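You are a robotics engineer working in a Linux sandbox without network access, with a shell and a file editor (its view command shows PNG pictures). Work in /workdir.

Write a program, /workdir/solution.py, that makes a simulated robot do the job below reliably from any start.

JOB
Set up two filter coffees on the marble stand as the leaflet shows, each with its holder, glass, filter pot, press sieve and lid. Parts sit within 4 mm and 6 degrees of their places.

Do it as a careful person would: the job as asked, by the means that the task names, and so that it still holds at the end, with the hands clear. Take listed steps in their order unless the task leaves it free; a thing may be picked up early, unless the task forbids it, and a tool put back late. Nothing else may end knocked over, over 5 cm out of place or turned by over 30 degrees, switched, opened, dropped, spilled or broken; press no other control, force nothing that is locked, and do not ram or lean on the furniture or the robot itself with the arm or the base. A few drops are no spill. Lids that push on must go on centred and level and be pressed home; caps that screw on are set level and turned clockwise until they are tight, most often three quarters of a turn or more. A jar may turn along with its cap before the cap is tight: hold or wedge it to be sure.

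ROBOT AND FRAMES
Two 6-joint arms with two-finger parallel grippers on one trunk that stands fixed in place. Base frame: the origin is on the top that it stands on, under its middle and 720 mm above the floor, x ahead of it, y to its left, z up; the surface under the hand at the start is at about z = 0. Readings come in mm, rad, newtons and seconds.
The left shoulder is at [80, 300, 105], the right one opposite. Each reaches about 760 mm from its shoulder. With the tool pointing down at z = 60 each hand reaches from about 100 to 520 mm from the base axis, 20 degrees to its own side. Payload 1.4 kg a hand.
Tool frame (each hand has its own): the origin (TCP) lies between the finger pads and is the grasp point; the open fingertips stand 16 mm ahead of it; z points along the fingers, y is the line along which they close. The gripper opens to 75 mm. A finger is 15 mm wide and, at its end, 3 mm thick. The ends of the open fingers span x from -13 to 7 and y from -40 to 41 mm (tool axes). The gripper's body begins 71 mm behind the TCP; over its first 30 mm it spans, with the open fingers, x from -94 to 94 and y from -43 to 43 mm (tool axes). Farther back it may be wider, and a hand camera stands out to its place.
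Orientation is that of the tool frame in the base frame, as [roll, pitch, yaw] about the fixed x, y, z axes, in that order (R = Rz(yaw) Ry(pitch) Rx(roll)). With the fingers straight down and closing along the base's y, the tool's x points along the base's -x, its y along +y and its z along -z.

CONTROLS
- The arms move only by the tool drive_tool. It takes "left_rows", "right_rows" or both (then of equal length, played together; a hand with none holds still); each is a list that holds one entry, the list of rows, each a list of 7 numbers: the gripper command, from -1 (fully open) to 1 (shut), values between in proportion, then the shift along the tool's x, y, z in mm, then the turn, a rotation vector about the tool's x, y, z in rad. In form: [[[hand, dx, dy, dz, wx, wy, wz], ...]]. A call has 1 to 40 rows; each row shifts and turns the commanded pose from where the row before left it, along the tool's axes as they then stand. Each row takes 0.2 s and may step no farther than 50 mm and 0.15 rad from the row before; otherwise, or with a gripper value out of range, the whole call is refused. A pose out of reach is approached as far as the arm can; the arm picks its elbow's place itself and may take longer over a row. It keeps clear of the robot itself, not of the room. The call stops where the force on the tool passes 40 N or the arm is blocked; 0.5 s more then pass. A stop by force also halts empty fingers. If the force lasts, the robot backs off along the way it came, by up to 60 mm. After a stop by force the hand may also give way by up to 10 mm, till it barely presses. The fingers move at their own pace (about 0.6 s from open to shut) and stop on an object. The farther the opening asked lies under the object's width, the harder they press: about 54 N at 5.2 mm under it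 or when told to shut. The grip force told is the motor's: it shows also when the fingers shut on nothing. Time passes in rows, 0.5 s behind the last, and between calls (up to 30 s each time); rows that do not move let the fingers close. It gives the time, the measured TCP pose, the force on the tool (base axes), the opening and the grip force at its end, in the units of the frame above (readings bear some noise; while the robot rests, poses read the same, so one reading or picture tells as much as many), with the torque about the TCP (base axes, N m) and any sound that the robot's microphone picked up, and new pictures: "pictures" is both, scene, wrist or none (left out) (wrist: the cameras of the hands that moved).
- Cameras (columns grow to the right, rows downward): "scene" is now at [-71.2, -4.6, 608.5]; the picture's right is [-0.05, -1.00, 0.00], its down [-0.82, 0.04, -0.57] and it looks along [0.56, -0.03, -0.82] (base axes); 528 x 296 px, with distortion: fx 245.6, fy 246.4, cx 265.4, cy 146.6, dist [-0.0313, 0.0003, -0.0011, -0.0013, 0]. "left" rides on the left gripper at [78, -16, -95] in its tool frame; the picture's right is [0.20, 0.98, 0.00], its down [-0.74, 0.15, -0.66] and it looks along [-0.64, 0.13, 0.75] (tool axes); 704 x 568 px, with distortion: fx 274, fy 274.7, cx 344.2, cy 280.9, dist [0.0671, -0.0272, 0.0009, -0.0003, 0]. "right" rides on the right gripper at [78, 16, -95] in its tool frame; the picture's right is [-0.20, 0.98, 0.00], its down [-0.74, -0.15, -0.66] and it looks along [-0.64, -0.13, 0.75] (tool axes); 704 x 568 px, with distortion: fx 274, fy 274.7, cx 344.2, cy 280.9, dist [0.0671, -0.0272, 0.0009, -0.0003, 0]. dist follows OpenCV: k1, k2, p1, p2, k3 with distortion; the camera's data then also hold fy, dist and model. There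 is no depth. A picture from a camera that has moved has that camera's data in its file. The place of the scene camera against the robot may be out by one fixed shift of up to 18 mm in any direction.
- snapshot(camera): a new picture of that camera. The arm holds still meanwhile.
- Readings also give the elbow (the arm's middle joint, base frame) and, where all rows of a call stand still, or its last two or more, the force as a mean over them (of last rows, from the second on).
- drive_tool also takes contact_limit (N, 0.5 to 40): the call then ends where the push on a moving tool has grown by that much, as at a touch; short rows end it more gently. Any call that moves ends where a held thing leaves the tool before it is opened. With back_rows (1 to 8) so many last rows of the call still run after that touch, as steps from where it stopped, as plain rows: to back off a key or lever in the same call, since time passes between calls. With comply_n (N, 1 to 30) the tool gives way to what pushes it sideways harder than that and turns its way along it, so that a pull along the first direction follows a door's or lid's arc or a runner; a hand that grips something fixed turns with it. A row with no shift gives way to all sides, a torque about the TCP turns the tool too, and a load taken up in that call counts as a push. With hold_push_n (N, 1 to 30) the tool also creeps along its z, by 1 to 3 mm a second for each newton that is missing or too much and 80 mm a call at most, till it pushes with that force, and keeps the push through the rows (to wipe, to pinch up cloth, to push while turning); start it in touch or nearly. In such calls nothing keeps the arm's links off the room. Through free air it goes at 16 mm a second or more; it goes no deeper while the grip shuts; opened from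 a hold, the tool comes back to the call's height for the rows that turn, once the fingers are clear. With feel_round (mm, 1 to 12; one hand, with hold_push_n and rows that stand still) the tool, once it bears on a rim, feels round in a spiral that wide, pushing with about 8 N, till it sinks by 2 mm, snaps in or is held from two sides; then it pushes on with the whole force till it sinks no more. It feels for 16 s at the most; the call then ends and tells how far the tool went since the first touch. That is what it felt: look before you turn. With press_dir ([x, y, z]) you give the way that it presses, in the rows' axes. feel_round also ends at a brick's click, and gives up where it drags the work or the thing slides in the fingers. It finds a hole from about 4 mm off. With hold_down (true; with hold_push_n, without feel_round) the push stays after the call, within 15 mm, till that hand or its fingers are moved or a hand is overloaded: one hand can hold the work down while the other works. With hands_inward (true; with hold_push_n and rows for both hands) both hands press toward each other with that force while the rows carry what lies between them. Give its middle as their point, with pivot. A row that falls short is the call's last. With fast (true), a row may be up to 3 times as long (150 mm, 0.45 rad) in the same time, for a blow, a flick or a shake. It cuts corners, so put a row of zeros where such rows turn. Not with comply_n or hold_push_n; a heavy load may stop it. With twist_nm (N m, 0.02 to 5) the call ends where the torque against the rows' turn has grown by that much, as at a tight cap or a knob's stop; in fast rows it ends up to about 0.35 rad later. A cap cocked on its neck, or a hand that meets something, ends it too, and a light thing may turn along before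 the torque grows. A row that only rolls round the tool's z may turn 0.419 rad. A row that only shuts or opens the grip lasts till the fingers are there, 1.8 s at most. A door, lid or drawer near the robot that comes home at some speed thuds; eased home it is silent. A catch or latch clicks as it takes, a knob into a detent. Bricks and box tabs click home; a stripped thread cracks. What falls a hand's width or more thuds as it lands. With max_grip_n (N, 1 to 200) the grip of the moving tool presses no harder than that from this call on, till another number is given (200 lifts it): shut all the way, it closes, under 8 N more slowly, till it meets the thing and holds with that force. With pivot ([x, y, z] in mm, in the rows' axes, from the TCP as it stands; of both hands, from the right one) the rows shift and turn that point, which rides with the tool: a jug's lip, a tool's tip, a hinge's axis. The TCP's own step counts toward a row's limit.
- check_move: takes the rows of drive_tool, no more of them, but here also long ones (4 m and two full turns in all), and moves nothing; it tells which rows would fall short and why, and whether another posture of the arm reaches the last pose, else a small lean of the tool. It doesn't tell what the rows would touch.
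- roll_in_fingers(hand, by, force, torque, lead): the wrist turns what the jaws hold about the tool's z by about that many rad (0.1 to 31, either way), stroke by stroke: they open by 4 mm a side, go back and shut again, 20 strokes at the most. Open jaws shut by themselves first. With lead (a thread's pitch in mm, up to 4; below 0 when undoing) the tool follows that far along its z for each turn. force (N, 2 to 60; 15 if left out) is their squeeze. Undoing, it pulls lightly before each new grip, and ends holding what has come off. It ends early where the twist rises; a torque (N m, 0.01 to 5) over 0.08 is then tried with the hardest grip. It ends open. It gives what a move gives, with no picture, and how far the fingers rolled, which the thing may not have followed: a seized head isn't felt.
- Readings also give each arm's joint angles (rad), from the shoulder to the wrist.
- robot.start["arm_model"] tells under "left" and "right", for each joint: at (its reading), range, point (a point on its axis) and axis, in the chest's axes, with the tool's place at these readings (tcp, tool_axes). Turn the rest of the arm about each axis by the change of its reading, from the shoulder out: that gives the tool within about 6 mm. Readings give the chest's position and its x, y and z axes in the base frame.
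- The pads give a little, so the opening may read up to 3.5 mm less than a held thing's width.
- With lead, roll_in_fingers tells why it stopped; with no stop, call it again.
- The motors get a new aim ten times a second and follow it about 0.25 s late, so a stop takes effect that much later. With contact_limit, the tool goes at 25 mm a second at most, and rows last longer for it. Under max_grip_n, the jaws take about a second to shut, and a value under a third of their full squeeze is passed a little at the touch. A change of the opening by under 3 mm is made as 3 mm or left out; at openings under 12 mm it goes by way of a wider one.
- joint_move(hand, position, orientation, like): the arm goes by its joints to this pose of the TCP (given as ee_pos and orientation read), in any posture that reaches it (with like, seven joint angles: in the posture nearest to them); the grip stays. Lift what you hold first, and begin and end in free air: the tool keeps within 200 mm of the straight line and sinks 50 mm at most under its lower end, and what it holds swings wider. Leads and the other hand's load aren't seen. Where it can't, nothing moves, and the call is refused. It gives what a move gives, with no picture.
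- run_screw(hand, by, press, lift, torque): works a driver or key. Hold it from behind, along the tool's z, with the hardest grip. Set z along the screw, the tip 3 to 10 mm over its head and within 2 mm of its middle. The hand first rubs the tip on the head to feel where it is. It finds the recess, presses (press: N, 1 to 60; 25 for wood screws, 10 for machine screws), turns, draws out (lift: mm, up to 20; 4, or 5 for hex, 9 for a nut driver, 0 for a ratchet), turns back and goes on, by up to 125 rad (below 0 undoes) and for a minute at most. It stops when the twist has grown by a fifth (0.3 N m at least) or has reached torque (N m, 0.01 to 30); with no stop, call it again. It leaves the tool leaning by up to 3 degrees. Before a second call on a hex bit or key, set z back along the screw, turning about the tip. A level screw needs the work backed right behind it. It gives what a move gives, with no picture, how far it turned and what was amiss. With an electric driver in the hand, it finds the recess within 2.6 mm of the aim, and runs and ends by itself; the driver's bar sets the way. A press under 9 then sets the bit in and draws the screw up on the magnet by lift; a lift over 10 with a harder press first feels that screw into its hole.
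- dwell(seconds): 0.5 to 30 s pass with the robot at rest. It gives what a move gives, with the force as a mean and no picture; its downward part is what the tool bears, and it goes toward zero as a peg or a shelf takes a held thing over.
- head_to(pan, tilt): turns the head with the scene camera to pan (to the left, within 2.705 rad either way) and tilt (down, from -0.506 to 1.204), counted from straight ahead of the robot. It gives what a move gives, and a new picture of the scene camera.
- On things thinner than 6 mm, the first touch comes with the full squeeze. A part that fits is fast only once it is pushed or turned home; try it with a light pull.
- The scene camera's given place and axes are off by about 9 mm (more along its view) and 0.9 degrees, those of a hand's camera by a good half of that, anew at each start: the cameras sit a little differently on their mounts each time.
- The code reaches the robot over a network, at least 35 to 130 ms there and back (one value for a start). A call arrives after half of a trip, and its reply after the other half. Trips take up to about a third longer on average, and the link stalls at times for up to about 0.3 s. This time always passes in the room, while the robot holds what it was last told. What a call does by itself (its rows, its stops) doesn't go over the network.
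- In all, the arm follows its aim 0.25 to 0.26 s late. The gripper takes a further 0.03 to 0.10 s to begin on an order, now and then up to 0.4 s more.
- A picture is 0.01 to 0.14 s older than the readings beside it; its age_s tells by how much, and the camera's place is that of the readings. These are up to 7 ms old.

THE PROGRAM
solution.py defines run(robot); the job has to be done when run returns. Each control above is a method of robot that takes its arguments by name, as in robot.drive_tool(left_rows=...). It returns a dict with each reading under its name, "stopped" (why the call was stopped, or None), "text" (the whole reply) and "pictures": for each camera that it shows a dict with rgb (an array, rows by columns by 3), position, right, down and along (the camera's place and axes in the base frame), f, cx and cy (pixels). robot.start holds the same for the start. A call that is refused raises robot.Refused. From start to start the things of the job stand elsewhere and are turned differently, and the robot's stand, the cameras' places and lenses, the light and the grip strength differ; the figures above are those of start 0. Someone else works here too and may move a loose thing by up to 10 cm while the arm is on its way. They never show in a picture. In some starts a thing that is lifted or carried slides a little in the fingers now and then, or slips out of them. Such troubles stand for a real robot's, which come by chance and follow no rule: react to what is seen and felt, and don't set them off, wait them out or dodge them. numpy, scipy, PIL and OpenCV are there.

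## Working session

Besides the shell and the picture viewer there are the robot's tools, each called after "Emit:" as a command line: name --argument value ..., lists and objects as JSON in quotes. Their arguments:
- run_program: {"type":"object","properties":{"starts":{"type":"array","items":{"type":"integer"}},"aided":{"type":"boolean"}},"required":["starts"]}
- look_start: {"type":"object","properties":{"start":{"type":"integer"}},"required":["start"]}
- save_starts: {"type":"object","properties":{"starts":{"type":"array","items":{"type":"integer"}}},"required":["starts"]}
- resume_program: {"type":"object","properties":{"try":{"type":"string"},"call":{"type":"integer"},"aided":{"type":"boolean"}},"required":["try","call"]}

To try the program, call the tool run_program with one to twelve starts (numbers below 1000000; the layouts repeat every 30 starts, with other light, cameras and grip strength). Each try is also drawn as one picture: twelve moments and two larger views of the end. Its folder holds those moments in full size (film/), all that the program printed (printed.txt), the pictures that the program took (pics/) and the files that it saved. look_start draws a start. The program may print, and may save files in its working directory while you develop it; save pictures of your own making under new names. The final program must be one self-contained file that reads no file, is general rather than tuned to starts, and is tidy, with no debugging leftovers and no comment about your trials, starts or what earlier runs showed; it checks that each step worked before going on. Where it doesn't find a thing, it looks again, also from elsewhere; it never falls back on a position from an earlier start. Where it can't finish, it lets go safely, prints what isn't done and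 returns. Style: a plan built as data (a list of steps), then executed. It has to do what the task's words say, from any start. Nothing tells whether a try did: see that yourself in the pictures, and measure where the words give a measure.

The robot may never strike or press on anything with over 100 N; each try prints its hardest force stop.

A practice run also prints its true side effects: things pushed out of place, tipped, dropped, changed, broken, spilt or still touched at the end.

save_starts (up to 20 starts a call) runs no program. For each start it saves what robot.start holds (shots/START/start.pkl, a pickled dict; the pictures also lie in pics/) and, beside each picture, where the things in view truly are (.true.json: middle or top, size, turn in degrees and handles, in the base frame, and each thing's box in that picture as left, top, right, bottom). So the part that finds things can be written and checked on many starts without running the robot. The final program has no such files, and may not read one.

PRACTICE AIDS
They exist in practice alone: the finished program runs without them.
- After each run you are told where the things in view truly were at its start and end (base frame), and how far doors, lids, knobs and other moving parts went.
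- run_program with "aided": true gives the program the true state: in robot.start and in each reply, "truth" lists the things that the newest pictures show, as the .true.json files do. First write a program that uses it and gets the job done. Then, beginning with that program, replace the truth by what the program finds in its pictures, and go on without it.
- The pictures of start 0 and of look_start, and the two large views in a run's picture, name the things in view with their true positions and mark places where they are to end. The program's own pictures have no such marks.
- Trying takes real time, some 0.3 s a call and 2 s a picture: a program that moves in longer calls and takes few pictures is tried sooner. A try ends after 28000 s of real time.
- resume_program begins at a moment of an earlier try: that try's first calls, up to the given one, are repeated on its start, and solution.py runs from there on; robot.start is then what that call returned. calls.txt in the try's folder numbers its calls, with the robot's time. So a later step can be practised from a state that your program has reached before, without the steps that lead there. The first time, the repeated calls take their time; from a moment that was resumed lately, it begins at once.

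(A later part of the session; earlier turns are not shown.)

```bash
cd /workdir && cat src/d_shapes.py src/e_fit.py
```

```text
# ---------------------------------------------------------------- shapes (mm, origin under the middle)

def spaced(a, b, pitch):
    """Points along a segment, with its direction at each."""
    a, b = np.asarray(a, float), np.asarray(b, float)
    count = max(2, int(round(np.linalg.norm(b - a) / pitch)))
    share = (np.arange(count)[:, None] + 0.5) / count
    return a + share * (b - a), np.tile(unit(b - a), (count, 1))


def circle(radius, height, pitch):
    """Points round a level circle, with its direction at each."""
    angle = np.linspace(0, 2 * np.pi, max(10, int(2 * np.pi * radius / pitch)), endpoint=False)
    out = np.column_stack([np.cos(angle), np.sin(angle), 0 * angle])
    return radius * out + height * UP, np.cross(UP, out)


def stack_edges(pieces):
    """Joins (points, directions, weight) pieces; the last array numbers the pieces."""
    sizes = [len(piece[0]) for piece in pieces]
    return (np.vstack([piece[0] for piece in pieces]), np.vstack([piece[1] for piece in pieces]),
            np.repeat([piece[2] for piece in pieces], sizes), np.repeat(np.arange(len(pieces)), sizes))


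def behind_hull(faces, eye, points):
    """Which points a convex body, given by its face planes, hides from the eye."""
    start = points @ faces[:, :3].T + faces[:, 3]
    rate = (eye - points) @ faces[:, :3].T
    cut = -start / np.where(np.abs(rate) < 1e-9, 1e-9, rate)
    return np.where(rate < 0, cut, 0).max(1).clip(0) < np.where(rate >= 0, cut, 1).min(1).clip(max=1)


@dataclass(frozen=True)
class Round:
    """A turned part. All outlines are (radius, height) pairs."""
    name: str
    solid: tuple            # its section, from the axis below to the axis above
    rings: tuple            # (radius, height, weight) of the circles that show as edges
    walls: tuple            # (lower end, upper end, weight) of the walls whose outline shows
    drums: tuple            # (outer, inner radius, lower, upper height) of tubes that enclose it
    plain: float            # the fit score from which it counts as seen
    wire: tuple = ()        # the handle's middle line, in the x-z plane
    clear: bool = False     # whether its far side shows through

    @property
    def radius(self):
        return max(r for r, _ in self.solid)

    @property
    def height(self):
        return max(z for _, z in self.solid)

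    @cached_property
    def blocks(self):
        handle = [(38, 0, 31, 9, 0, 17, 2.5, 0)] if self.wire else []
        return np.array([(0, 0, (z0 + z1) / 2, 0, 0, (z1 - z0) / 2, r, bore) for r, bore, z0, z1 in self.drums] + handle)

    @cached_property
    def balls(self):
        """Small balls (x, y, z, radius) that outline it."""
        rims = [circle(r - 3, z, 14)[0] for r, _, z0, z1 in self.drums
                for z in np.linspace(z0 + 2, z1 - 2, 2 + int((z1 - z0) / 30))]
        points = np.vstack(rims + [[(x, 0, z)] for x, z in self.wire])
        return np.column_stack([points, np.full(len(points), 3.0)])

    def edges(self, eye, pitch):
        pieces = [(*circle(r, z, pitch), weight) for r, z, weight in self.rings]
        away, bearing = np.hypot(eye[0], eye[1]), np.arctan2(eye[1], eye[0])
        for (r0, z0), (r1, z1), weight in self.walls:
            graze = (r0 + (r1 - r0) / (z1 - z0) * (eye[2] - z0)) / max(away, 1e-6)
            for sign in (-1, 1):
                out = spin(2, bearing + sign * np.arccos(np.clip(graze, -1, 1)))[:, 0]
                pieces.append((*spaced(r0 * out + z0 * UP, r1 * out + z1 * UP, pitch), weight * (abs(graze) < 0.95)))
        for (x0, z0), (x1, z1) in zip(self.wire, self.wire[1:]):
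            points, along = spaced((x0, 0, z0), (x1, 0, z1), pitch)
            side = WIRE_RADIUS * unit(np.cross(along, eye - points))
            pieces += [(points + side, along, 1.0), (points - side, along, 1.0)]
        return stack_edges(pieces)

    def hides(self, eye, points):
        section = np.array(self.solid, float)
        r0, z0 = section[:-1].T
        rise = np.diff(section[:, 1])
        rise = np.where(np.abs(rise) < 0.02, 0.02, rise)
        flare = np.diff(section[:, 0]) / rise
        way = unit(eye - points)
        here = r0 + flare * (points[:, 2:] - z0)
        growth = flare * way[:, 2:]
        a = dot(way[:, :2], way[:, :2])[:, None] - growth ** 2
        b = dot(way[:, :2], points[:, :2])[:, None] - here * growth
        c = dot(points[:, :2], points[:, :2])[:, None] - here ** 2
        root = np.sqrt(np.maximum(b * b - a * c, 0))
        hidden = np.zeros(len(points), bool)
        for sign in (-1, 1):
            reach = (sign * root - b) / np.where(np.abs(a) < 1e-9, 1e-9, a)
            share = (points[:, 2:] + reach * way[:, 2:] - z0) / rise
            hidden |= ((root > 0) & (reach > 0) & (share > 0) & (share < 1)).any(1)
        return hidden


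@dataclass(frozen=True)
class Slab:
    """A flat box, perhaps with round sockets in its top."""
    name: str
    size: tuple
    sockets: tuple = ()
    depth: float = 0.0      # how much room under it is taken as well
    clear = False

    @property
    def height(self):
        return self.size[2]

    @cached_property
    def blocks(self):
        x, y, z = np.array(self.size) / 2
        return np.array([(0, 0, z - self.depth / 2, x, y, z + self.depth / 2, 0, 0)])

    def corners(self, height):
        return np.array([[-1, -1, 0], [1, -1, 0], [1, 1, 0], [-1, 1, 0]]) * self.size / 2 + height * UP

    def edges(self, eye, pitch):
        pieces = []
        for height in (0, self.size[2]):
            corners = self.corners(height)
            pieces += [(*spaced(a, b, 1.5 * pitch), 1.0) for a, b in zip(corners, np.roll(corners, -1, 0))]
        for x in self.sockets:
            for height in (self.size[2], SOCKET_FLOOR):
                points, along = circle(SOCKET_RADIUS, height, pitch)
                exit_point = points + (eye - points) * ((self.size[2] - height) / (eye[2] - height))
                seen = np.hypot(exit_point[:, 0] + x * (self.size[2] - height) / (height - eye[2]),
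                                exit_point[:, 1]) < SOCKET_RADIUS + 0.01
                pieces.append((points[seen] + (x, 0, 0), along[seen], 1.0))
        return stack_edges(pieces)

    def hides(self, eye, points):
        half = np.array(self.size) / 2
        faces = np.column_stack([np.vstack([np.eye(3), -np.eye(3)]), -np.r_[half[:2], 2 * half[2], half[:2], 0]])
        hidden = behind_hull(faces, eye, points)
        top = points + (eye - points) * ((self.size[2] - points[:, 2:]) / (eye[2] - points[:, 2:]))
        for x in self.sockets:
            hidden &= np.hypot(top[:, 0] - x, top[:, 1]) > SOCKET_RADIUS
        return hidden


WIRE_RADIUS = 1.9
SOCKET_RADIUS, SOCKET_FLOOR, SOCKET_PITCH = 31.0, 8.0, 110.0
STAND = Slab("stand", (220, 110, 17), (-SOCKET_PITCH / 2, SOCKET_PITCH / 2))
BOARD = Slab("board", (280, 240, 10))
LEAFLET = Slab("leaflet", (297, 420, 3), depth=150)
HOLDER = Round("holder",
               solid=((0, 0), (29, 0), (29, 38), (26.8, 38), (26.8, 4), (0, 4)),
               rings=((29.4, 37.5, 1), (26.6, 38, 1), (29.2, 1, 0.7), (26.6, 4.2, 0.3)),
               walls=(((29.3, 2), (29.3, 36), 0.7),),
               drums=((29.5, 0, 0, 38),), plain=0.5,
               wire=((30, 15), (47, 26), (47.5, 44), (43, 46.3), (36, 43), (30, 35)))
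GLASS = Round("glass",
              solid=((0, 0), (23.5, 0), (29, 80), (26.5, 80), (21.5, 8), (0, 8)),
              rings=((29, 79.5, 1), (29, 77, 1), (23.5, 0.5, 0.5), (21.5, 8, 0.5)),
              walls=(((23.5, 2), (28.8, 76), 1),),
              drums=((26.3, 0, 0, 40), (29, 0, 40, 80)), plain=0.42, clear=True)
POT = Round("pot",
            solid=((0, 0), (24, 0), (24, 8), (32.2, 8), (32.2, 10), (28.4, 10), (28.4, 58), (26, 58), (26, 24), (0, 24)),
            rings=((29, 57.5, 1), (25.8, 58, 1), (32.5, 9, 1), (28.7, 10.3, 0.5), (24.3, 0.5, 0.5)),
            walls=(((28.7, 12), (28.7, 55), 0.7),),
            drums=((24.5, 0, 0, 24), (32.5, 0, 7, 11), (29, 25.7, 11, 58)), plain=0.52)
SIEVE = Round("sieve",
              solid=((0, 0), (24.2, 0), (24.2, 3.8), (2.4, 3.8), (2.4, 20), (6.2, 20), (6.2, 33.8), (0, 33.8)),
              rings=((24.5, 4, 1), (24.5, 0.3, 0.6), (6.4, 33.5, 1), (6.5, 20.5, 1)),
              walls=(((6.5, 21), (6.5, 33), 1), ((2.7, 5), (2.7, 20), 0.7)),
              drums=((24.5, 0, 0, 4), (6.5, 0, 4, 34)), plain=0.5)
LID = Round("lid",
            solid=((0, 7), (21.5, 7), (21.5, 0), (24, 0), (24, 7.5), (29.7, 7.5), (29.7, 9), (7.2, 16), (7.2, 31.7), (0, 31.7)),
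            rings=((30, 9, 1), (7.5, 31, 1), (7.5, 17, 1), (24.3, 0.5, 0.5)),
            walls=(((7.5, 18), (7.5, 30), 1),),
            drums=((24.5, 0, 0, 7), (30, 0, 7, 11), (7.5, 0, 11, 32)), plain=0.52)
PARTS = (HOLDER, GLASS, POT, SIEVE, LID)

FINGER = np.array([[-5, 0, 15], [6, 0, 15], [-5, 3, 15], [6, 3, 15], [-57, 0, -57], [12.5, 0, -57],
                   [-25, 8, -15], [9, 8, -15]])
FINGER_ROOT = np.array([[-25, 0, -15], [9, 0, -15], [-25, 8, -15], [9, 8, -15], [-57, 0, -57], [13, 0, -57],
                        [-57, 22, -57], [13, 22, -57], [-95, 0, -85], [13, 0, -70], [-95, 22, -85], [13, 22, -70]])
PALM = np.array(list(itertools.product((-94, 10), (-50, 50), (-200, -69))))


def gripper_bodies(opening):
    """Corner points of the convex pieces of the gripper, in the tool frame."""
    return [(body + (0, opening / 2, 0)) * (1, side, 1) for side in (-1, 1) for body in (FINGER, FINGER_ROOT)] + [PALM]


# ---------------------------------------------------------------- fitting shapes to pictures

@dataclass(eq=False)
class Thing:
    shape: object
    pose: np.ndarray
    score: float = 0.0

    @property
    def middle(self):
        return self.pose[:3, 3] + self.pose[:3, 2] * self.shape.height / 2

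    @property
    def tilt(self):
        return np.arccos(np.clip(self.pose[2, 2], -1, 1))


def leeway(shifts, turns, axes=np.eye(3), lever=np.zeros(3)):
    """Six likely errors of a pose, as columns: shifts (mm) along some axes, and turns (degrees) about them.

    The lever leads from the middle of the turns to the origin of the pose."""
    turning = axes * turns * DEG
    return np.block([[axes * shifts, np.cross(turning.T, lever).T], [np.zeros((3, 3)), turning]])


UNKNOWN = leeway((3, 3, 2.5), (6, 6, 6))
LEANING = leeway((3, 3, 1), (2, 2, 4))
RESTING = leeway((3, 3, 0.5), (0.4, 0.4, 4))
STACKED = leeway((1.2, 1.2, 0.2), (0.2, 0.2, 0.7))
LYING_FLAT = leeway((30, 30, 0.1), (0.03, 0.03, 10))
EDGE_TRUST = 0.2        # neighbouring points of an edge share most of their errors


def sample(image, pixels):
    """Bilinear values of an image at pixels of shape (n, m, 2)."""
    pixels = pixels.astype(np.float32)
    return cv2.remap(image, pixels[..., 0], pixels[..., 1], cv2.INTER_LINEAR)


def hides_own(shape, eye, points):
    return shape.hides(eye, points + 0.8 * unit(eye - points)) & (not shape.clear)


def visible_edges(view, shape, pose, others=(), pitch=2.5):
    """The edge points of a shape that a view can show: points, directions, weights, piece numbers."""
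    eye = view.pose[:3, 3]
    local_eye = carry(inverse(pose), eye[None])[0]
    points, along, weight, piece = shape.edges(local_eye, pitch)
    keep = (weight > 0) & ~hides_own(shape, local_eye, points)
    world = carry(pose, points)
    keep &= view.shows(world)
    for other in others:
        back = inverse(other.pose)
        keep &= ~other.shape.hides(carry(back, eye[None])[0], carry(back, world + 0.8 * unit(eye - world)))
    return points[keep], along[keep], weight[keep], piece[keep]


def edge_normals(view, world, along):
    pixels = view.project(world)
    step = unit(view.project(world + 0.1 * along) - pixels)
    return pixels, np.stack([-step[..., 1], step[..., 0]], -1)


def edge_terms(view, pose, edges, window):
    """Normal equations for a shift and a turn of the shape about its origin, with its score.

    The last two values are the summed evidence and the summed weight of the edge points."""
    points, along, weight, _ = edges
    world = carry(pose, points)
    pixels, normals = edge_normals(view, world, along @ pose[:3, :3].T)
    offsets = np.linspace(-2.5, 2.5, 21) * window
    across = pixels[:, None] + offsets[:, None] * normals[:, None]
    contrast = contrast_across(sample(view.tensor, across), normals[:, None])
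    pull = (contrast / (contrast.max(1, keepdims=True) + 0.03)) ** 2 * np.exp(-0.5 * (offsets / window) ** 2)
    miss = pull @ offsets / (pull.sum(1) + 1e-9)
    trust = EDGE_TRUST * weight * pull.max(1) / (0.3 + window) ** 2
    gain = np.column_stack([dot(view.project(world + 0.1 * axis) - pixels, normals) * 10 for axis in np.eye(3)])
    slope = np.hstack([gain, np.cross(world - pose[:3, 3], gain)])
    evidence = saturate(contrast[:, np.abs(offsets) <= 0.8].max(1))
    return slope.T @ (slope * trust[:, None]), slope.T @ (trust * miss), weight @ evidence, weight.sum()


def refine(thing, views, windows, give, others=(), start=None):
    """The thing moved within a leeway until its edges lie on the pictures' edges, for each window (pixels)."""
    pose, tie = thing.pose if start is None else start, np.linalg.inv(give @ give.T)
    evidence = total = 0
    for window in windows:
        seen = [(view, visible_edges(view, thing.shape, pose, others)) for view in views]
        seen = [(view, edges) for view, edges in seen if len(edges[0]) > 8]
        if not seen:
            return Thing(thing.shape, pose)
        for _ in range(4):
            normal, pull, evidence, total = map(sum, zip(*(edge_terms(v, pose, e, window) for v, e in seen)))
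            pose = nudged(pose, 1.4 * np.linalg.solve(normal + tie, pull - tie @ strain(pose, thing.pose)))
    return Thing(thing.shape, pose, evidence / (total + 5))


ARM_SPREAD = np.r_[np.array([1.5, 1, 1, 2.5, 2, 4]) * DEG, [6] * 3, [0.4 * DEG] * 3, 5, 5, 3, 0.3 * DEG, 0.5 * DEG]
ARM_USUAL = np.r_[np.zeros(16), -0.8 * DEG]


def align(views, windows, things=(), gives=(), pairs=(), arms=(), play=0.12 * DEG, others=()):
    """Adjusts the views, the things and, if given, the arms' errors together, one round for each window.

    Matched rays are to meet and the things' edges to lie on the pictures' edges, within about that
    many pixels. Each thing is tied by its leeway to the pose it came with."""
    size, count = len(ARM_SPREAD), len(views) + len(things)
    homes = [thing.pose for thing in things]
    give = block_diag(play * np.eye(6 * len(views)), *gives, *[np.diag(ARM_SPREAD)] * len(arms))
    tie = np.linalg.inv(give @ give.T)
    for window in windows:
        normal, pull = np.zeros((6 * count, 6 * count)), np.zeros(6 * count)

        def add(a, b, terms):
            index = np.r_[6 * a:6 * a + 6, 6 * b:6 * b + 6]
            normal[np.ix_(index, index)] += terms[0]
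            pull[index] += terms[1]

        for a, b, rays_a, rays_b in pairs:
            add(a, b, match_terms(views[a], views[b], rays_a, rays_b, 0.4 * window))
        for k, thing in enumerate(things):
            evidence = total = 0
            for i, view in enumerate(views):
                edges = visible_edges(view, thing.shape, thing.pose, [t for t in (*things, *others) if t is not thing])
                if len(edges[0]) > 8:
                    own, own_pull, seen, weight = edge_terms(view, thing.pose, edges, window)
                    link = np.hstack([-np.eye(6), np.eye(6)])
                    link[:3, 3:6] = np.cross(np.eye(3), thing.pose[:3, 3] - view.pose[:3, 3])
                    add(i, len(views) + k, (link.T @ own @ link, link.T @ own_pull))
                    evidence, total = evidence + seen, total + weight
            thing.score = evidence / (total + 5)
        slopes = np.eye(6 * count, len(tie))
        for i, view in enumerate(views):
            own = view.arm.camera_slopes(view.arm.true_joints(view.motors))
            slopes[6 * i:6 * i + 6, 6 * i:6 * i + 6] = own[:, :6]
            if arms:
                first = 6 * count + size * arms.index(view.arm)
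                slopes[6 * i:6 * i + 6, first:first + size] = own
        state = np.concatenate([view.play for view in views] + [strain(t.pose, h) for t, h in zip(things, homes)]
                               + [arm.errors - ARM_USUAL for arm in arms])
        step = np.linalg.solve(slopes.T @ normal @ slopes + tie, slopes.T @ pull - tie @ state)
        for k, arm in enumerate(arms):
            arm.adjust(arm.errors + step[6 * count + size * k:][:size])
        for thing, own in zip(things, step[6 * len(views):6 * count].reshape(-1, 6)):
            thing.pose = nudged(thing.pose, own)
        for view, own in zip(views, step[:6 * count].reshape(-1, 6)):
            view.play = view.play + own
            view.update()


def calibrate(views, arms):
    """Finds the errors of arms and cameras from the spots that several views show; returns these matches."""
    for band, windows in ((0.2, (40, 3, 16)), (0.06, (12, 2, 10)), (0.015, (4, 1, 8))):
        pairs = match_views(views, band)
        align(views, np.geomspace(*windows), pairs=pairs, arms=arms, play=0.05 * DEG)
    return pairs
```

```bash
cd /workdir && cat src/f_room.py src/g_rig.py
```

```text
# ---------------------------------------------------------------- keeping clear of things

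FINGER_BALLS = np.array([(x, r, z, r) for xs, z, r in (
    ((-3.5, 4.5), 14, 2), ((-8, -1, 5), 7, 2.7), ((-14, -5, 4.5), -2, 3.5), ((-22, -9, 4), -14, 5),
    ((-14, 6), -8, 3.5), ((-27, 4), -23, 6.5), ((-33, -15, 3), -33, 8.5), ((-48, -24, 1), -55, 12.5)) for x in xs])
BODY_BALLS = np.array([(x, y, -88, 22) for x in (-78, -45, -12) for y in (-28, 0, 28)]
                      + [(-44, 0, z, 36) for z in (-120, -150, -180, -210)]
                      + [(92, -19, -111, 25), (62, -14, -117, 13), (38, -11, -121, 13), (14, -8, -124, 13)])
POLE = Slab("pole", (90, 90, 700))
TRAVEL_ROOM = 15.0


def placed_balls(pose, balls):
    radii = np.broadcast_to(balls[:, 3:], pose.shape[:-2] + (len(balls), 1))
    return np.concatenate([carry(pose, balls[:, :3]), radii], -1)


def hand_balls(arm, opening, load=None):
    """Balls (x, y, z, radius) that fill the gripper and what it holds, in the tool frame."""
    finger = FINGER_BALLS + (0, opening / 2, 0, 0)
    held = [placed_balls(load.pose, load.shape.balls)] if load else []
    return np.vstack([finger, finger * (1, -1, 1, 1), BODY_BALLS * (1, arm.side, 1, 1), *held])


def link_balls(points, first, last, radius):
    """Balls along the links from one joint to another."""
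    share = np.linspace(0, 1, 7)[:, None]
    centres = np.concatenate([points[..., i, None, :] * (1 - share) + points[..., i + 1, None, :] * share
                              for i in range(first, last)], -2)
    return np.concatenate([centres, np.full(centres.shape[:-1] + (1,), radius)], -1)


def ball_gap(a, b):
    """The least distance between two sets of balls."""
    square = (dot(a[..., :3], a[..., :3])[..., :, None] + dot(b[..., :3], b[..., :3])[..., None, :]
              - 2 * a[..., :3] @ np.swapaxes(b[..., :3], -1, -2))
    return (np.sqrt(np.maximum(square, 0)) - a[..., :, None, 3] - b[..., None, :, 3]).min((-1, -2))


def thing_gap(things, balls):
    """The least distance of balls (..., n, 4) from things."""
    least = np.full(balls.shape[:-2], 99.0)
    for thing in things:
        x, y, z = np.moveaxis(carry(inverse(thing.pose), balls[..., :3]), -1, 0)
        for cx, cy, cz, half_x, half_y, half_z, rounding, bore in thing.shape.blocks:
            wide, deep, high = np.abs(x - cx) - half_x, np.abs(y - cy) - half_y, np.abs(z - cz) - half_z
            aside = np.sqrt(np.maximum(wide, 0) ** 2 + np.maximum(deep, 0) ** 2) - rounding
            if bore:
                aside = np.maximum(aside, bore - rounding - aside)
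            inside = np.minimum(np.maximum(np.minimum(np.maximum(wide, deep), 0) + aside, high), 0)
            distance = np.sqrt(np.maximum(aside, 0) ** 2 + np.maximum(high, 0) ** 2) + inside
            least = np.minimum(least, (distance - balls[..., 3]).min(-1))
    return least


class Space:
    """The room that one arm has among things, the table, the robot and perhaps the other arm."""

    def __init__(self, arm, things, other=None, opening=None, load=None):
        self.arm = arm
        self.things = [*things, Thing(POLE, np.eye(4))]
        self.hand = hand_balls(arm, arm.opening if opening is None else opening, load)
        self.other = None
        if other:
            tool, points, _ = other.chain(other.q)
            self.other = np.vstack([placed_balls(tool, hand_balls(other, other.opening, other.load)),
                                    link_balls(points, 0, 4, 52)])

    def room(self, q):
        """The least clearance (mm) at joint angles of shape (..., 6)."""
        tool, points, _ = self.arm.chain(q)
        hand = placed_balls(tool, self.hand)
        links = link_balls(points, 2, 4, 50)
        whole = np.concatenate([hand, links], -2)
        points[..., 0, 2] = 20
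        least = np.minimum((whole[..., 2] - whole[..., 3]).min(-1), thing_gap(self.things, whole))
        least = np.minimum(least, ball_gap(hand, link_balls(points, 0, 2, 42)))
        if self.other is not None:
            least = np.minimum(least, ball_gap(whole, self.other) - 8)
        return least

    def leg(self, a, b, level):
        """Joint angles from a to b, if they are in reach; a level leg is straight for the tool."""
        if not level:
            return np.linspace(a, b, 2 + int(joint_travel(a, b) / 12))
        q, spare = self.arm.solve(straight(self.arm.chain(a)[0], self.arm.chain(b)[0], 12, 0.08))
        return np.vstack([a, q]) if spare.min() > 0 and np.abs(np.diff(q, axis=0)).max(initial=0) < 0.5 else None

    def stopovers(self, a, b, level, rng):
        """Postures that a way from a to b might lead through."""
        count = 1500
        share = rng.uniform(0, 1, (count, 1))
        scatter = rng.uniform(0.1, 1, (count, 1))
        if level:
            start, end = self.arm.chain(a)[0], self.arm.chain(b)[0]
            places = start[:3, 3] + share * (end - start)[:3, 3] + scatter * rng.normal((0, 0, 90), (130, 130, 60), (count, 3))
            axes = np.where(share[..., None] < 0.5, start[:3, :3], end[:3, :3])
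            q, spare = self.arm.solve(frame(spin(2, rng.normal(0, 0.8, count)) @ axes, places))
            return q[spare > 0.05]
        q = a + share * (b - a) + scatter * rng.normal((0, -0.3, -0.1, 0, 0, 0), (0.5, 0.5, 0.5, 0.5, 0.4, 0.5), (count, 6))
        return q[np.all((q > self.arm.limits[:, 0] + 0.05) & (q < self.arm.limits[:, 1] - 0.05), 1) & (q[:, 2] > 0.6)]

    def route(self, start, goal, level=False):
        """Legs of joint angles that lead from start to goal with room to spare, or None."""
        rng = np.random.default_rng(0)
        ends = [(q, min(TRAVEL_ROOM, self.room(q) - 1)) for q in (start, goal)]

        def free_leg(a, b):
            leg = self.leg(a, b, level)
            if leg is None:
                return None
            needed = np.minimum(*(least + 0.1 * joint_travel(leg, q) for q, least in ends)).clip(max=TRAVEL_ROOM)
            return leg if np.all(self.room(leg[::-1])[::-1] >= needed) else None

        direct = free_leg(start, goal)
        if direct is not None:
            return [direct]
        vias = self.stopovers(start, goal, level, rng)[:500]
        vias = vias[self.room(vias) > TRAVEL_ROOM + 5]
        vias = vias[np.argsort(joint_travel(start, vias) + joint_travel(vias, goal))][:120]
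        outward, inward = [], []
        for via in vias:
            first, second = free_leg(start, via), free_leg(via, goal)
            if first is not None and second is not None:
                return [first, second]
            outward += [first] * (first is not None)
            inward += [second] * (second is not None)
            if len(outward) > 5 and len(inward) > 5:
                break
        for first, last in itertools.product(outward[:8], inward[:8]):
            middle = free_leg(first[-1], last[0])
            if middle is not None:
                return [first, middle, last]
        return None


def joint_travel(a, b):
    """Roughly how far (mm) the hand moves between two postures."""
    return np.linalg.norm((a - b) * (420, 420, 380, 220, 170, 110), axis=-1)


# ---------------------------------------------------------------- moving the robot

GRIP_FORCE = 20
BIAS_LIMIT = np.array([15, 15, 15, 0.07, 0.07, 0.07])


class Trouble(Exception):
    """A step that did not work out."""


class Rig:
    """Moves the arms along joint paths and keeps track of where they are."""

    def __init__(self, robot):
        self.robot = robot
        self.arms = [Arm(hand, robot.start) for hand in HANDS]
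        self.reply = robot.start

    def other(self, arm):
        return self.arms[arm is self.arms[0]]

    def rows(self, arm, legs, pace):
        """Rows that ease the commanded pose along each leg of joint angles."""
        rows = []
        for leg in legs:
            along = np.r_[0, np.cumsum(joint_travel(leg[1:], leg[:-1]) + 1e-6)]
            time = np.linspace(0, 1, 2 + int(1.25 * along[-1] / pace))[1:]
            marks = along[-1] * (time + time * time * (3 - 2 * time)) / 2
            q = np.column_stack([np.interp(marks, along, column) for column in leg.T])
            for command in arm.command(q):
                for pose in straight(arm.aim, command, 45, 0.14):
                    step, arm.aim = inverse(arm.aim) @ pose, pose
                    rows.append([*step[:3, 3], *turn_vector(step[:3, :3])])
        return rows

    def drive(self, moves, pace=35, look=False):
        """Plays {arm: legs} together. Returns the views of these arms' cameras, if asked to look."""
        rows = {arm: self.rows(arm, legs, pace) for arm, legs in moves.items()}
        length = max(map(len, rows.values())) + 1
        for arm, own in rows.items():
            own += [[0] * 6] * (length - len(own))
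            rows[arm] = [[1 - 2 * arm.wanted_opening / OPEN, *map(float, row)] for row in own]
        for first in range(0, length, 40):
            self.reply = self.robot.drive_tool(
                **{arm.hand + "_rows": [own[first:first + 40]] for arm, own in rows.items()},
                pictures="wrist" if look and first + 40 >= length else "none", max_grip_n=GRIP_FORCE)
            for arm in self.arms:
                arm.note(self.reply)
            if self.reply["stopped"] or any("out of reach" in key for key in self.reply):
                for arm in self.arms:
                    arm.aim, arm.bias = arm.read_pose(self.reply), np.zeros(6)
                raise Trouble(f"a move was cut short: {self.reply['stopped'] or 'out of reach'}")
        return [View(self.reply["pictures"][arm.hand], arm, self.other(arm)) for arm in moves if look]

    def look(self, *arms):
        return self.drive({arm: [] for arm in arms}, look=True)

    def relax(self, arm):
        """Takes the command back to where the tool is."""
        self.drive({arm: [np.array([arm.q] * 2)]})

    def check_free(self, arm):
        """The joints are soft: a tool that lags far behind its command has met something."""
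        lag = strain(arm.aim, arm.read_pose(self.reply))
        if lag[2] < -10 or np.linalg.norm(lag[:2]) > 16:
            arm.bias = np.zeros(6)
            self.relax(arm)
            raise Trouble(f"the {arm.hand} hand has met something")

    def slide(self, arm, pose, pace=15, look=False):
        """Moves the tool straight to a pose."""
        q, spare = arm.solve(np.concatenate([arm.pose[None], straight(arm.pose, pose, 10)]))
        if spare[1:].min() < -0.02:
            raise Trouble("a straight move leads out of reach")
        views = self.drive({arm: [q]}, pace, look)
        self.check_free(arm)
        return views

    def steer(self, arm, pose, share=(0.8, 0.8, 0.8, 0.5, 0.5, 0.5)):
        """Moves the tool to a nearby pose, and takes a share of what it misses into the next commands."""
        self.drive({arm: [np.array([arm.solve(pose)[0]] * 2)]})
        miss = strain(pose, arm.pose)
        arm.bias = np.clip(arm.bias + miss * share, -BIAS_LIMIT, BIAS_LIMIT)
        return miss

    def settle(self, arm, pose, within, tries=5):
        """Steers the tool until it stands within a distance (mm) of a pose, twice as much in height."""
        for _ in range(tries):
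            miss = self.steer(arm, pose)
            say(f'      steer {miss*SC}')  #dev
            self.check_free(arm)
            if np.linalg.norm(miss[:3] / (1, 1, 2)) < within:
                break

    def grip(self, arm, opening):
        if opening != arm.wanted_opening:
            arm.wanted_opening = opening
            self.drive({arm: []})
```

```bash
cd /workdir && cat src/h_find.py src/i_plan.py
```

```text
# ---------------------------------------------------------------- finding things

AREA = ((80, 640), (-660, 660))
LEAFLET_LEAN = 63 * DEG
VIEW_PLAY = 0.2 * DEG


def area_grid(pitch, area=AREA):
    return np.stack(np.meshgrid(*(np.arange(*ends, pitch) for ends in area), indexing="ij"), -1).astype(float)


def ground_gradients(views, height, tone, pitch):
    """The gradient (x, y, 2) of a mix of the tones over a level plane, averaged over the views."""
    grid = area_grid(pitch)
    points = np.concatenate([grid, np.full(grid.shape[:2] + (1,), height)], -1)
    total, weights = 0.0, 0.1
    for view in views:
        distance = np.linalg.norm(points - view.pose[:3, 3], axis=-1)
        seen = distance < 600
        seen[seen] = view.shows(points[seen])
        weight = ndimage.binary_erosion(seen, iterations=3) * np.minimum(1, (330 / distance) ** 3)
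        mix = sample(cv2.GaussianBlur(view.tones @ np.float32(tone), (0, 0), 1.0), view.project(points))
        gradient = np.stack(np.gradient(cv2.GaussianBlur(mix, (0, 0), 0.8)), -1)
        gradient /= np.sqrt(1 + dot(gradient, gradient)[..., None] / 0.15 ** 2)
        total, weights = total + weight[..., None] * gradient, weights + weight
    return (total / weights[..., None]).astype(np.float32)


def find_outlines(views, corners, height, tone, yaws, count=1, taken=(), pitch=4.0):
    """Poses of a level outline, clear of things already taken, inside which that mix of tones rises most."""
    gradients, grid = ground_gradients(views, height, tone, pitch), area_grid(pitch)
    room = thing_gap(taken, np.concatenate([grid, np.broadcast_to((5, 0), grid.shape)], -1)[..., None, :])
    gradients[room < 8] = 0
    sides = [spaced(a, b, pitch / 2) for a, b in zip(corners, corners[1:])]
    points, inward = np.vstack([s[0] for s in sides]), np.cross(UP, np.vstack([s[1] for s in sides]))
    distances = np.linalg.norm(points, axis=1)
    half, fits, poses = int(distances.max() / pitch) + 2, [], []
    for yaw in yaws:
        kernel = np.zeros((2 * half + 1, 2 * half + 1, 2), np.float32)
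        cells = np.round(points @ spin(2, yaw).T / pitch).astype(int) + half
        np.add.at(kernel, (cells[:, 0], cells[:, 1]), (inward @ spin(2, yaw).T)[:, :2])
        fits.append(sum(cv2.filter2D(gradients[..., axis], -1, kernel[..., axis], borderType=cv2.BORDER_CONSTANT)
                        for axis in (0, 1)))
    fits = np.array(fits) * (room > 0.7 * distances.min())
    for _ in range(count):
        k, i, j = np.unravel_index(fits.argmax(), fits.shape)
        poses.append(frame(spin(2, yaws[k]), [*grid[i, j], 0]))
        fits[:, np.linalg.norm(grid - grid[i, j], axis=-1) < 1.9 * distances.min()] = 0
    return poses


def find_slabs(views):
    """The leaflet, the stand and the two boards: all paler or darker than the table, and less warm."""
    half = LEAFLET.size[1] / 2
    foot, = find_outlines(views, [(0, half, 0), (0, -half, 0)], 3, (1, -1, 0), np.arange(-30, 31) * DEG)
    slabs = [Thing(LEAFLET, foot @ frame(spin(1, -LEAFLET_LEAN)) @ frame(origin=(LEAFLET.size[0] / 2, 0, 0)))]
    for shape, tone, count in ((STAND, (-1, -1, 0), 1), (BOARD, (1, -0.5, 0), 2)):
        poses = find_outlines(views, shape.corners(0)[[0, 1, 2, 3, 0]], shape.height, tone,
                              np.arange(0, 180, 2) * DEG, count, slabs)
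        slabs += [Thing(shape, pose) for pose in poses]
    return slabs


@lru_cache(None)
def templates(shape, count=48):
    """Points and directions of a part's edges as seen from its x side, for each 10 degrees off its axis."""
    out = []
    for angle in (np.arange(18) + 0.5) * 10 * DEG:
        eye = 280 * spin(1, angle)[:, 2] + shape.height / 2 * UP
        points, along, weight, _ = replace(shape, wire=()).edges(eye, 1.5)
        weight = weight * ~hides_own(shape, eye, points)
        chosen = np.searchsorted(np.cumsum(weight), (np.arange(count) + 0.5) / count * weight.sum())
        out.append(np.vstack([points[chosen] - shape.height / 2 * UP, along[chosen]]).T.astype(np.float32))
    return out


def rough_scores(shape, middles, axes, views):
    """How well a part with each of these middles and axes agrees with the views."""
    total, weights = np.zeros(len(middles)), np.full(len(middles), 0.6)
    for view in views:
        towards = view.pose[:3, 3] - middles
        distance = np.linalg.norm(towards, axis=1)
        near = np.flatnonzero(distance < 520)
        near = near[view.shows(middles[near], 20)]
        bins = (np.arccos(np.clip(dot(unit(towards[near]), axes[near]), -0.999, 1)) / (10 * DEG)).astype(int)
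        height, width = view.rgb.shape[:2]
        for k in np.unique(bins):
            for own in np.array_split(near[bins == k], 1 + np.sum(bins == k) // 3000):
                side = unit(np.cross(axes[own], towards[own]))
                turned = view.pose[:3, :3].T @ np.stack([np.cross(side, axes[own]), side, axes[own]], -1)
                local = (turned.astype(np.float32).reshape(-1, 3) @ templates(shape)[k]).reshape(len(own), 3, 2, -1)
                points = local[:, :, 0] - (towards[own] @ view.pose[:3, :3]).astype(np.float32)[..., None]
                flat = points[:, :2] / points[:, 2:]
                way = local[:, :2, 1] - flat * local[:, 2:, 1]
                direction = (np.arctan2(way[:, 1], way[:, 0]) * (8 / np.pi) + 8.5).astype(np.int32) & 7
                r2 = flat[:, 0] ** 2 + flat[:, 1] ** 2
                gain = 1 + r2 * (float(view.dist[0]) + r2 * float(view.dist[1]))
                column, row = ((flat[:, i] * gain * float(view.focal[i]) + float(view.centre[i] + 0.5))
                               .clip(0, size - 1).astype(np.int32) for i, size in enumerate((width, height)))
                weight = np.minimum(1, (300 / distance[own]) ** 3)
                total[own] += weight * view.edge_maps.take((direction * height + row) * width + column).mean(1) / 127
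                weights[own] += weight
    return total / weights


@lru_cache(None)
def rests(shape):
    """(tilt of the axis, height of the middle) for each way that a part can lie on a plane, upright first."""
    section = np.array([(side * r, z - shape.height / 2) for r, z in shape.solid for side in (-1, 1)])
    hull, out = ConvexHull(section), []
    for (a, b), (nr, nz, offset) in zip(section[hull.simplices], hull.equations):
        if nr > -1e-6 and (a @ (nz, -nr)) * (b @ (nz, -nr)) < 0:
            out.append((np.arctan2(abs(nr), -nz), -offset))
    return sorted(out)


def settled(thing, grounds, within=1):
    """A part laid exactly as it would rest on one of some level grounds, if it nearly does; and its leeway."""
    axis = thing.pose[:3, 2]
    off, tilt, height = min((max(abs(thing.tilt - tilt) / (4.5 * DEG), abs(thing.middle[2] - ground - height) / 3.5),
                             tilt, ground + height) for tilt, height in rests(thing.shape) for ground in grounds)
    if off > within:
        return thing, LEANING
    wanted = np.cos(tilt) * UP + np.sin(tilt) * unit(axis * (1, 1, 0))
    origin = np.array([*thing.middle[:2], height]) - wanted * thing.shape.height / 2
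    return Thing(thing.shape, frame(swing(axis, wanted) @ thing.pose[:3, :3], origin), thing.score), RESTING


def resting_places(shape, spots, slabs, tilt, height):
    """Middles and axes of a part that rests over these spots, on or against the slabs, in this way."""
    spots = np.column_stack([spots, np.zeros(len(spots))])
    ground, edge, outward = np.zeros(len(spots)), np.full(len(spots), 999.0), np.zeros(spots.shape)
    for slab in slabs:
        local = carry(inverse(slab.pose), spots)[:, :2]
        beyond = np.abs(local) - np.array(slab.shape.size[:2]) / 2
        away = np.where(beyond.max(1, keepdims=True) > 0, beyond.clip(0), beyond == beyond.max(1, keepdims=True))
        nearer = beyond.max(1) < edge
        edge[nearer], outward[nearer] = beyond.max(1)[nearer], (unit(away * np.sign(local)) @ slab.pose[:3, :2].T)[nearer]
        ground[beyond.max(1) < 3] = slab.shape.height
    level = spots + (ground + height)[:, None] * UP
    if 0.1 < tilt < 3:
        axes = spin(2, np.arange(0, 360, 15) * DEG) @ spin(1, tilt)[:, 2]
        return np.repeat(level, len(axes), 0), np.tile(axes, (len(level), 1))
    middles, axes = [level], [np.tile(UP, (len(level), 1))]
    rim = (edge > -12) & (edge < shape.radius + 8)
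    for lean in np.array([5, 11, 17, 23]) * DEG:
        middles.append(spots[rim] + (0.9 * shape.radius * np.sin(lean) + height * np.cos(lean)) * UP)
        axes.append(np.cos(lean) * UP + np.sin(lean) * outward[rim])
    return np.vstack(middles), np.vstack(axes) * np.cos(tilt)


def near_views(views, point, count=7):
    """The nearest views that show a point."""
    showing = [view for view in views if view.shows(point[None], 10)[0]]
    return sorted(showing, key=lambda view: np.linalg.norm(view.pose[:3, 3] - point))[:count]


def with_handle(thing, views, others=()):
    """A part turned about its axis until its handle lies where the views show it."""
    def evidence(pose):
        seen = total = 0
        for view in views:
            edges = visible_edges(view, thing.shape, pose, others)
            wire = edges[3] >= len(thing.shape.rings) + 2 * len(thing.shape.walls)
            if wire.any():
                terms = edge_terms(view, pose, [column[wire] for column in edges], 1)
                seen, total = seen + terms[2], total + terms[3]
        return seen / (total + 15)
    poses = [thing.pose @ frame(spin(2, angle)) for angle in np.arange(0, 360, 4) * DEG]
    return refine(Thing(thing.shape, max(poses, key=evidence)), views, (1.3, 1), LEANING, others)


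def search(shape, views, area, slabs, taken, ways, count):
    """The likeliest places of a part in an area, beside things already taken, each fitted to the views."""
    places = []
    for tilt, height in ways:
        spots = area_grid(6 if 0.1 < tilt < 3 else 4, area).reshape(-1, 2)
        balls = np.column_stack([spots, np.broadcast_to((20, 0), spots.shape)])[:, None]
        places.append(resting_places(shape, spots[thing_gap(taken, balls) > 14], slabs, tilt, height))
    middles, axes = map(np.vstack, zip(*places))
    scores, found = rough_scores(shape, middles, axes, views), []
    for _ in range(count * (len(scores) > 0)):
        best = scores.argmax()
        pose = frame(swing(UP, axes[best] + (1e-9, 0, 0)), middles[best] - axes[best] * shape.height / 2)
        fitted = refine(Thing(replace(shape, wire=()), pose), near_views(views, middles[best]), (2.5, 1.5, 1),
                        UNKNOWN, taken)
        found.append(Thing(shape, fitted.pose, fitted.score))
        scores[np.linalg.norm(middles - middles[best], axis=1) < 22] = -1
    return found


def overlap(a, b):
    return np.linalg.norm((a.middle - b.middle)[:2]) < 0.8 * (a.shape.radius + b.shape.radius)


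def find_parts(views, wanted, area, slabs, taken, any_way=False):
    """Parts of the wanted shapes, as many as are listed of each, that the views show in an area.

    The glasses come after the plainer parts, which might pass for them; what they hide comes last."""
    found = []

    def lacking(shape):
        return wanted.count(shape) > [thing.shape for thing in found].count(shape)

    for shapes in ((HOLDER, POT, SIEVE, LID), (GLASS,), PARTS):
        likely = [thing for shape in filter(lacking, shapes) for thing in
                  search(shape, views, area, slabs, [*taken, *found],
                         rests(shape)[:None if any_way else 1 + shape.clear], 6)]
        for thing in sorted(likely, key=lambda thing: -thing.score):
            if thing.score > thing.shape.plain and lacking(thing.shape) and not any(overlap(thing, t) for t in found):
                found.append(thing)
    return [with_handle(thing, near_views(views, thing.middle), [*taken, *(t for t in found if t is not thing)])
            if thing.shape.wire else thing for thing in found]


def track(thing, views, give, others=()):
    """A part fitted anew, within a few times its leeway from its last pose."""
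    draws = np.random.default_rng(0).normal(size=(20000, 6)) * np.linspace(0.7, 2.5, 20000)[:, None]
    steps = draws @ give.T
    poses = frame(turn(steps[:, 3:]) @ thing.pose[:3, :3], thing.pose[:3, 3] + steps[:, :3])
    middles = carry(poses, thing.shape.height / 2 * UP[None])[:, 0]
    scores = rough_scores(thing.shape, middles, poses[:, :3, 2], views) - 0.001 * dot(draws, draws)
    starts = [thing.pose]
    for _ in range(2):
        best = scores.argmax()
        starts.append(frame(swing(thing.pose[:3, 2], poses[best, :3, 2]) @ thing.pose[:3, :3], poses[best, :3, 3]))
        scores[np.linalg.norm(middles - middles[best], axis=1) < 3] = -1
    fits = [refine(thing, views, (3, 2, 1.3, 1), give, others, start) for start in starts]
    return max(fits, key=lambda fit: fit.score - 0.002 * np.sum(np.linalg.solve(give, strain(fit.pose, thing.pose)) ** 2))


def register(view, point, things, others, reach=10):
    """Turns a view by the few pixels that lay the edges of some things near a point on the picture's."""
    seen = [(thing.pose, visible_edges(view, thing.shape, thing.pose, [t for t in others if t is not thing]))
            for thing in things]
    world = np.vstack([carry(pose, edges[0]) for pose, edges in seen] + [point])
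    along = np.vstack([edges[1] @ pose[:3, :3].T for pose, edges in seen] + [UP])
    weight = np.concatenate([edges[2] for _, edges in seen] + [[0]]) / (1 + dot(world - point, world - point) / 90 ** 2)
    pixels, normals = edge_normals(view, world, along)
    gain = np.stack([(view.project(world + 0.1 * axis) - pixels) * 10 for axis in np.eye(3)], -1)
    slopes = view.arm.camera_slopes(view.arm.true_joints(view.motors))[:, :6]
    flow = -gain @ (slopes[:3] + np.cross(slopes[3:].T, (world - view.pose[:3, 3])[:, None]).swapaxes(1, 2))
    shifts = area_grid(1, [(-reach, reach + 1)] * 2).reshape(-1, 2)
    plays = shifts @ np.linalg.pinv(flow[-1]).T
    moved = (pixels[..., None] + flow @ plays.T + 0.5).clip(0, np.array(view.rgb.shape[1::-1])[:, None] - 1).astype(int)
    direction = (np.arctan2(-normals[:, 0], normals[:, 1]) * (8 / np.pi) + 8.5).astype(int) & 7
    fit = weight @ view.edge_maps[direction[:, None], moved[:, 1], moved[:, 0]] / (127 * weight.sum() + 1e3)
    view.play = view.play + plays[np.argmax(fit - 0.0004 * dot(shifts, shifts))]
    view.update()


def measure(part, give, bases, views, others):
    """A part fitted anew against the stand and the parts under it, which are fitted anew with it."""
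    if bases:
        for view in views:
            register(view, part.middle, bases, [part, *others])
        align(views, (2, 1.5), bases, [STACKED] * len(bases), play=VIEW_PLAY, others=[part])
    part = track(part, views, give, others)
    align(views, (2, 1.5, 1.2, 1, 1, 1), [part, *bases], [give] + [STACKED] * len(bases), play=VIEW_PLAY,
          others=[thing for thing in others if thing not in bases])
    return part


# ---------------------------------------------------------------- choosing grasps and viewpoints

@dataclass(frozen=True)
class Handling:
    """How a part is held, and where it belongs."""
    grip_height: float      # the place on its axis that the pads take
    grip_depth: float       # how far ahead of the TCP that place lies
    width: float            # its width there
    opening: float          # the fingers' opening before and after
    base: object            # the shape it goes on
    seat: float             # its height over the base's origin when home
    insertion: float        # how far it goes down from the base's rim


HANDLING = {HOLDER: Handling(29, 0, 58, OPEN, STAND, SOCKET_FLOOR, STAND.height - SOCKET_FLOOR),
            GLASS: Handling(60, 0, 56, OPEN, HOLDER, 4, 34),
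            POT: Handling(42, 0, 57, OPEN, GLASS, 72, 8),
            SIEVE: Handling(27.5, 8, 13, 28, POT, 24, 34),
            LID: Handling(26, 8, 15, 44, POT, 50.5, 7.5)}
LEANS = np.arange(-180, 180, 10) * DEG
HEADINGS = np.arange(0, 360, 10) * DEG
BACK_OFF = 70.0
HOVER = 22.0


def backed(pose, distance):
    return shifted(pose, -distance * pose[..., :3, 2])


@lru_cache(None)
def grasps(shape):
    """Tool poses (lean, heading) in a part's frame, and how good a hold each gives."""
    handling = HANDLING[shape]
    poses = backed(frame(tool_axes(HEADINGS, LEANS[:, None]), handling.grip_height * UP), handling.grip_depth)
    worth = np.tile(1 - 0.2 * np.abs(LEANS[:, None] - 10 * DEG), (1, len(HEADINGS)))
    if shape.wire:
        worth *= np.interp(np.abs(np.sin(HEADINGS)), (0, 0.55, 0.8, 0.81), (1, 0.95, 0.6, 0))
    return poses, worth


def gripped(shape, pose):
    """A part at a pose in the tool frame, as the closing pads centre it and turn it square to them."""
    point = carry(pose, HANDLING[shape].grip_height * UP[None])[0] * (1, 0, 1)
    axes = swing(pose[:3, 2], unit(pose[:3, 2] * (1, 0, 1))) @ pose[:3, :3]
    return Thing(shape, frame(axes, point - HANDLING[shape].grip_height * axes[:, 2]))


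def leeway_in_hand(part, tool):
    """A held part may slide along the pads and turn about the line between them, but hardly otherwise."""
    axis = part.pose[:3, 2]
    side = unit(np.cross(tool[:3, 1], axis))
    axes = np.column_stack([side, np.cross(axis, side), axis])
    return leeway((2.5, 1.5, 2.5), (1, 5, 4), axes, -HANDLING[part.shape].grip_height * axis)


def ease(arm, tools, part, things, rise, grace=0):
    """0 to 1: how freely a hand comes to tool poses at a part, and rises from there with it.

    A grace (mm, and hundredths of a rad) lowers the demands, for a way that has been begun."""
    opening = HANDLING[part.shape].opening
    stages = np.stack([tools, backed(tools, 0.5 * BACK_OFF), backed(tools, BACK_OFF), shifted(tools, rise * UP)], -3)
    q, spare = arm.solve(stages)
    value = np.interp(spare.min(-1) + grace / 100, (0.02, 0.06, 0.15, 0.4), (0, 0.4, 0.85, 1))
    fit = value > 0
    near = [thing for thing in things if thing_gap([thing], np.array([[*part.middle, 0]])) < 330]
    value[fit] *= np.interp(Space(arm, near, opening=opening).room(q[fit]).min(-1) + grace,
                            (1, 3, 8, 20), (0, 0.5, 0.9, 1))
    value[fit] *= thing_gap([part], placed_balls(tools[fit], hand_balls(arm, opening))) + grace > 0.5
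    return value


def best_grasp(shape, here, there):
    """The worth and the (arm, lean, heading) of the best grasp that is easy at both ends of a move."""
    if not shape.wire:
        there = there.max(-1, keepdims=True)
    worth = grasps(shape)[1] * np.minimum(here, there) * (0.9 + 0.1 * np.maximum(here, there))
    return worth.max(), np.unravel_index(worth.argmax(), worth.shape)


def stopover_poses(part, things, arms, rng):
    """Poses, clear of everything, in which a part could be set down on the way."""
    spots = area_grid(20, ((140, 500), (-560, 560))).reshape(-1, 2)
    balls = np.column_stack([spots, np.broadcast_to((5, 0), spots.shape)])[:, None]
    boards = [thing for thing in things if thing.shape is BOARD]
    edge = thing_gap(boards, balls)
    inner = np.max([(np.array(BOARD.size[:2]) / 2 - np.abs(carry(inverse(board.pose), balls[:, 0, :3])[:, :2])).min(1)
                    for board in boards], 0)
    room = thing_gap([thing for thing in things if thing.shape is not BOARD], balls + (0, 0, 15, 0))
    reach = np.min([np.linalg.norm(spots - arm.base[:2], axis=1) for arm in arms], 0)
    ways = rests(part.shape)
    ways = ways[:1] + [way for way in ways[1:-1][-1:] if part.tilt > 0.6 and part.shape is not SIEVE and part.shape is not LID]
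    poses = []
    for tilt, height in ways:
        needed = np.hypot(part.shape.radius, part.shape.height / 2 * np.sin(tilt)) + 12 * bool(part.shape.wire)
        worth = np.minimum(room, 100) - 0.15 * np.abs(reach - 300) - 0.05 * np.linalg.norm(spots - part.middle[:2], axis=1)
        worth[(room < needed + 18) | (np.maximum(edge, inner) < needed + 5)] = -np.inf
        for _ in range(12 if not tilt and not part.shape.wire else 5):
            best = worth.argmax()
            if np.isfinite(worth[best]):
                middle = np.array([*spots[best], height + BOARD.height * (inner[best] > 0)])
                yaws = rng.uniform(0, 1) + np.arange(0, 360, 45) * DEG if tilt or part.shape.wire else [0]
                poses += [frame(spin(2, yaw) @ spin(1, tilt), middle) @ frame(origin=-part.shape.height / 2 * UP)
                          for yaw in yaws]
            worth[np.linalg.norm(spots - spots[best], axis=1) < 70] = -np.inf
    return poses


def plan_move(part, goal, things, arms, shunned):
    """The first move of the best way to bring a part to its goal: arm, grasp and where to put it.

    Where no grasp suits both ends, the way leads over one or two stopovers. Grasps near the
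    shunned (arm, tool pose) pairs count for less."""
    shape, tools = part.shape, grasps(part.shape)[0]

    def eases(pose, rise):
        return np.array([ease(arm, pose @ tools, Thing(shape, pose), things, rise) for arm in arms])

    here, there = eases(part.pose, 25), eases(goal, HANDLING[shape].insertion + HOVER)
    for arm, tool in shunned:
        alike = np.einsum("ij,...ij->...", tool[:3, :3], (part.pose @ tools)[..., :3, :3]) > 2.8
        here[arms.index(arm)] *= np.where(alike, 0.5, 0.9)
    worth, grasp = best_grasp(shape, here, there)
    ways = [(worth, grasp, goal)]
    if worth < 0.35:
        poses = stopover_poses(part, things, arms, np.random.default_rng(len(shunned)))
        stops = [eases(pose, 25) for pose in poses]
        last = [best_grasp(shape, stop, there)[0] for stop in stops]
        for pose, stop, direct in zip(poses, stops, last):
            worth, grasp = best_grasp(shape, here, stop)
            onward = direct if direct > 0.5 or not worth else max(
                0.6 * min(best_grasp(shape, stop, further)[0], final) for further, final in zip(stops, last))
            ways.append((0.6 * min(worth, max(direct, onward)) + 0.01 * worth * onward, grasp, pose))
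    worth, (k, lean, heading), pose = max(ways, key=lambda way: way[0])
    say(f'   plan {worth:.2f} {arms[k].hand} lean {LEANS[lean]/DEG:.0f} tilt {part.tilt/DEG:.0f}', 'direct' if pose is goal else f'stopover {pose[:3,3]} {pose[:3,2]}')  #dev
    if worth <= 0:
        raise Trouble(f"no hand can move the {shape.name}")
    return arms[k], tools[lean, heading], pose


def viewpoints(space, point, distances, across=None):
    """Postures, best first, from which an arm's camera sees a point, if possible square to a line of sight."""
    arm = space.arm
    axes = tool_axes(HEADINGS[:, None, None], np.arange(0, 70, 10)[:, None] * DEG, np.array([-40, 0, 40]) * DEG)
    sight = unit([-0.33, 0.08 * arm.side, 0.94])
    tools = np.concatenate([frame(axes, point - axes @ (arm.mount[:3, 3] + distance * sight)).reshape(-1, 4, 4)
                            for distance in distances])
    q, spare = arm.solve(tools)
    q, spare, eyes = q[spare > 0.08], spare[spare > 0.08], (tools @ arm.mount)[spare > 0.08, :3, 3]
    ways, distance = unit(eyes - point), np.linalg.norm(eyes - point, axis=1)
    line = point + ways[:, None] * np.linspace(60, distance, 10).T[..., None]
    line = np.concatenate([line, np.full(line.shape[:2] + (1,), 12.0)], -1)
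    clear = thing_gap(space.things, line)
    if space.other is not None:
        clear = np.minimum(clear, ball_gap(line, space.other))
    worth = np.minimum(spare, 0.3) + clear.clip(-25, 8) / 20 - distance / 250
    if across is not None:
        worth -= 1.5 * (ways @ unit(across)) ** 2 + np.abs(ways[:, 2] - 0.5)
    room = space.room(q)
    return q[room > 14][np.argsort(-(worth + np.minimum(room, 30) / 60)[room > 14])]
```

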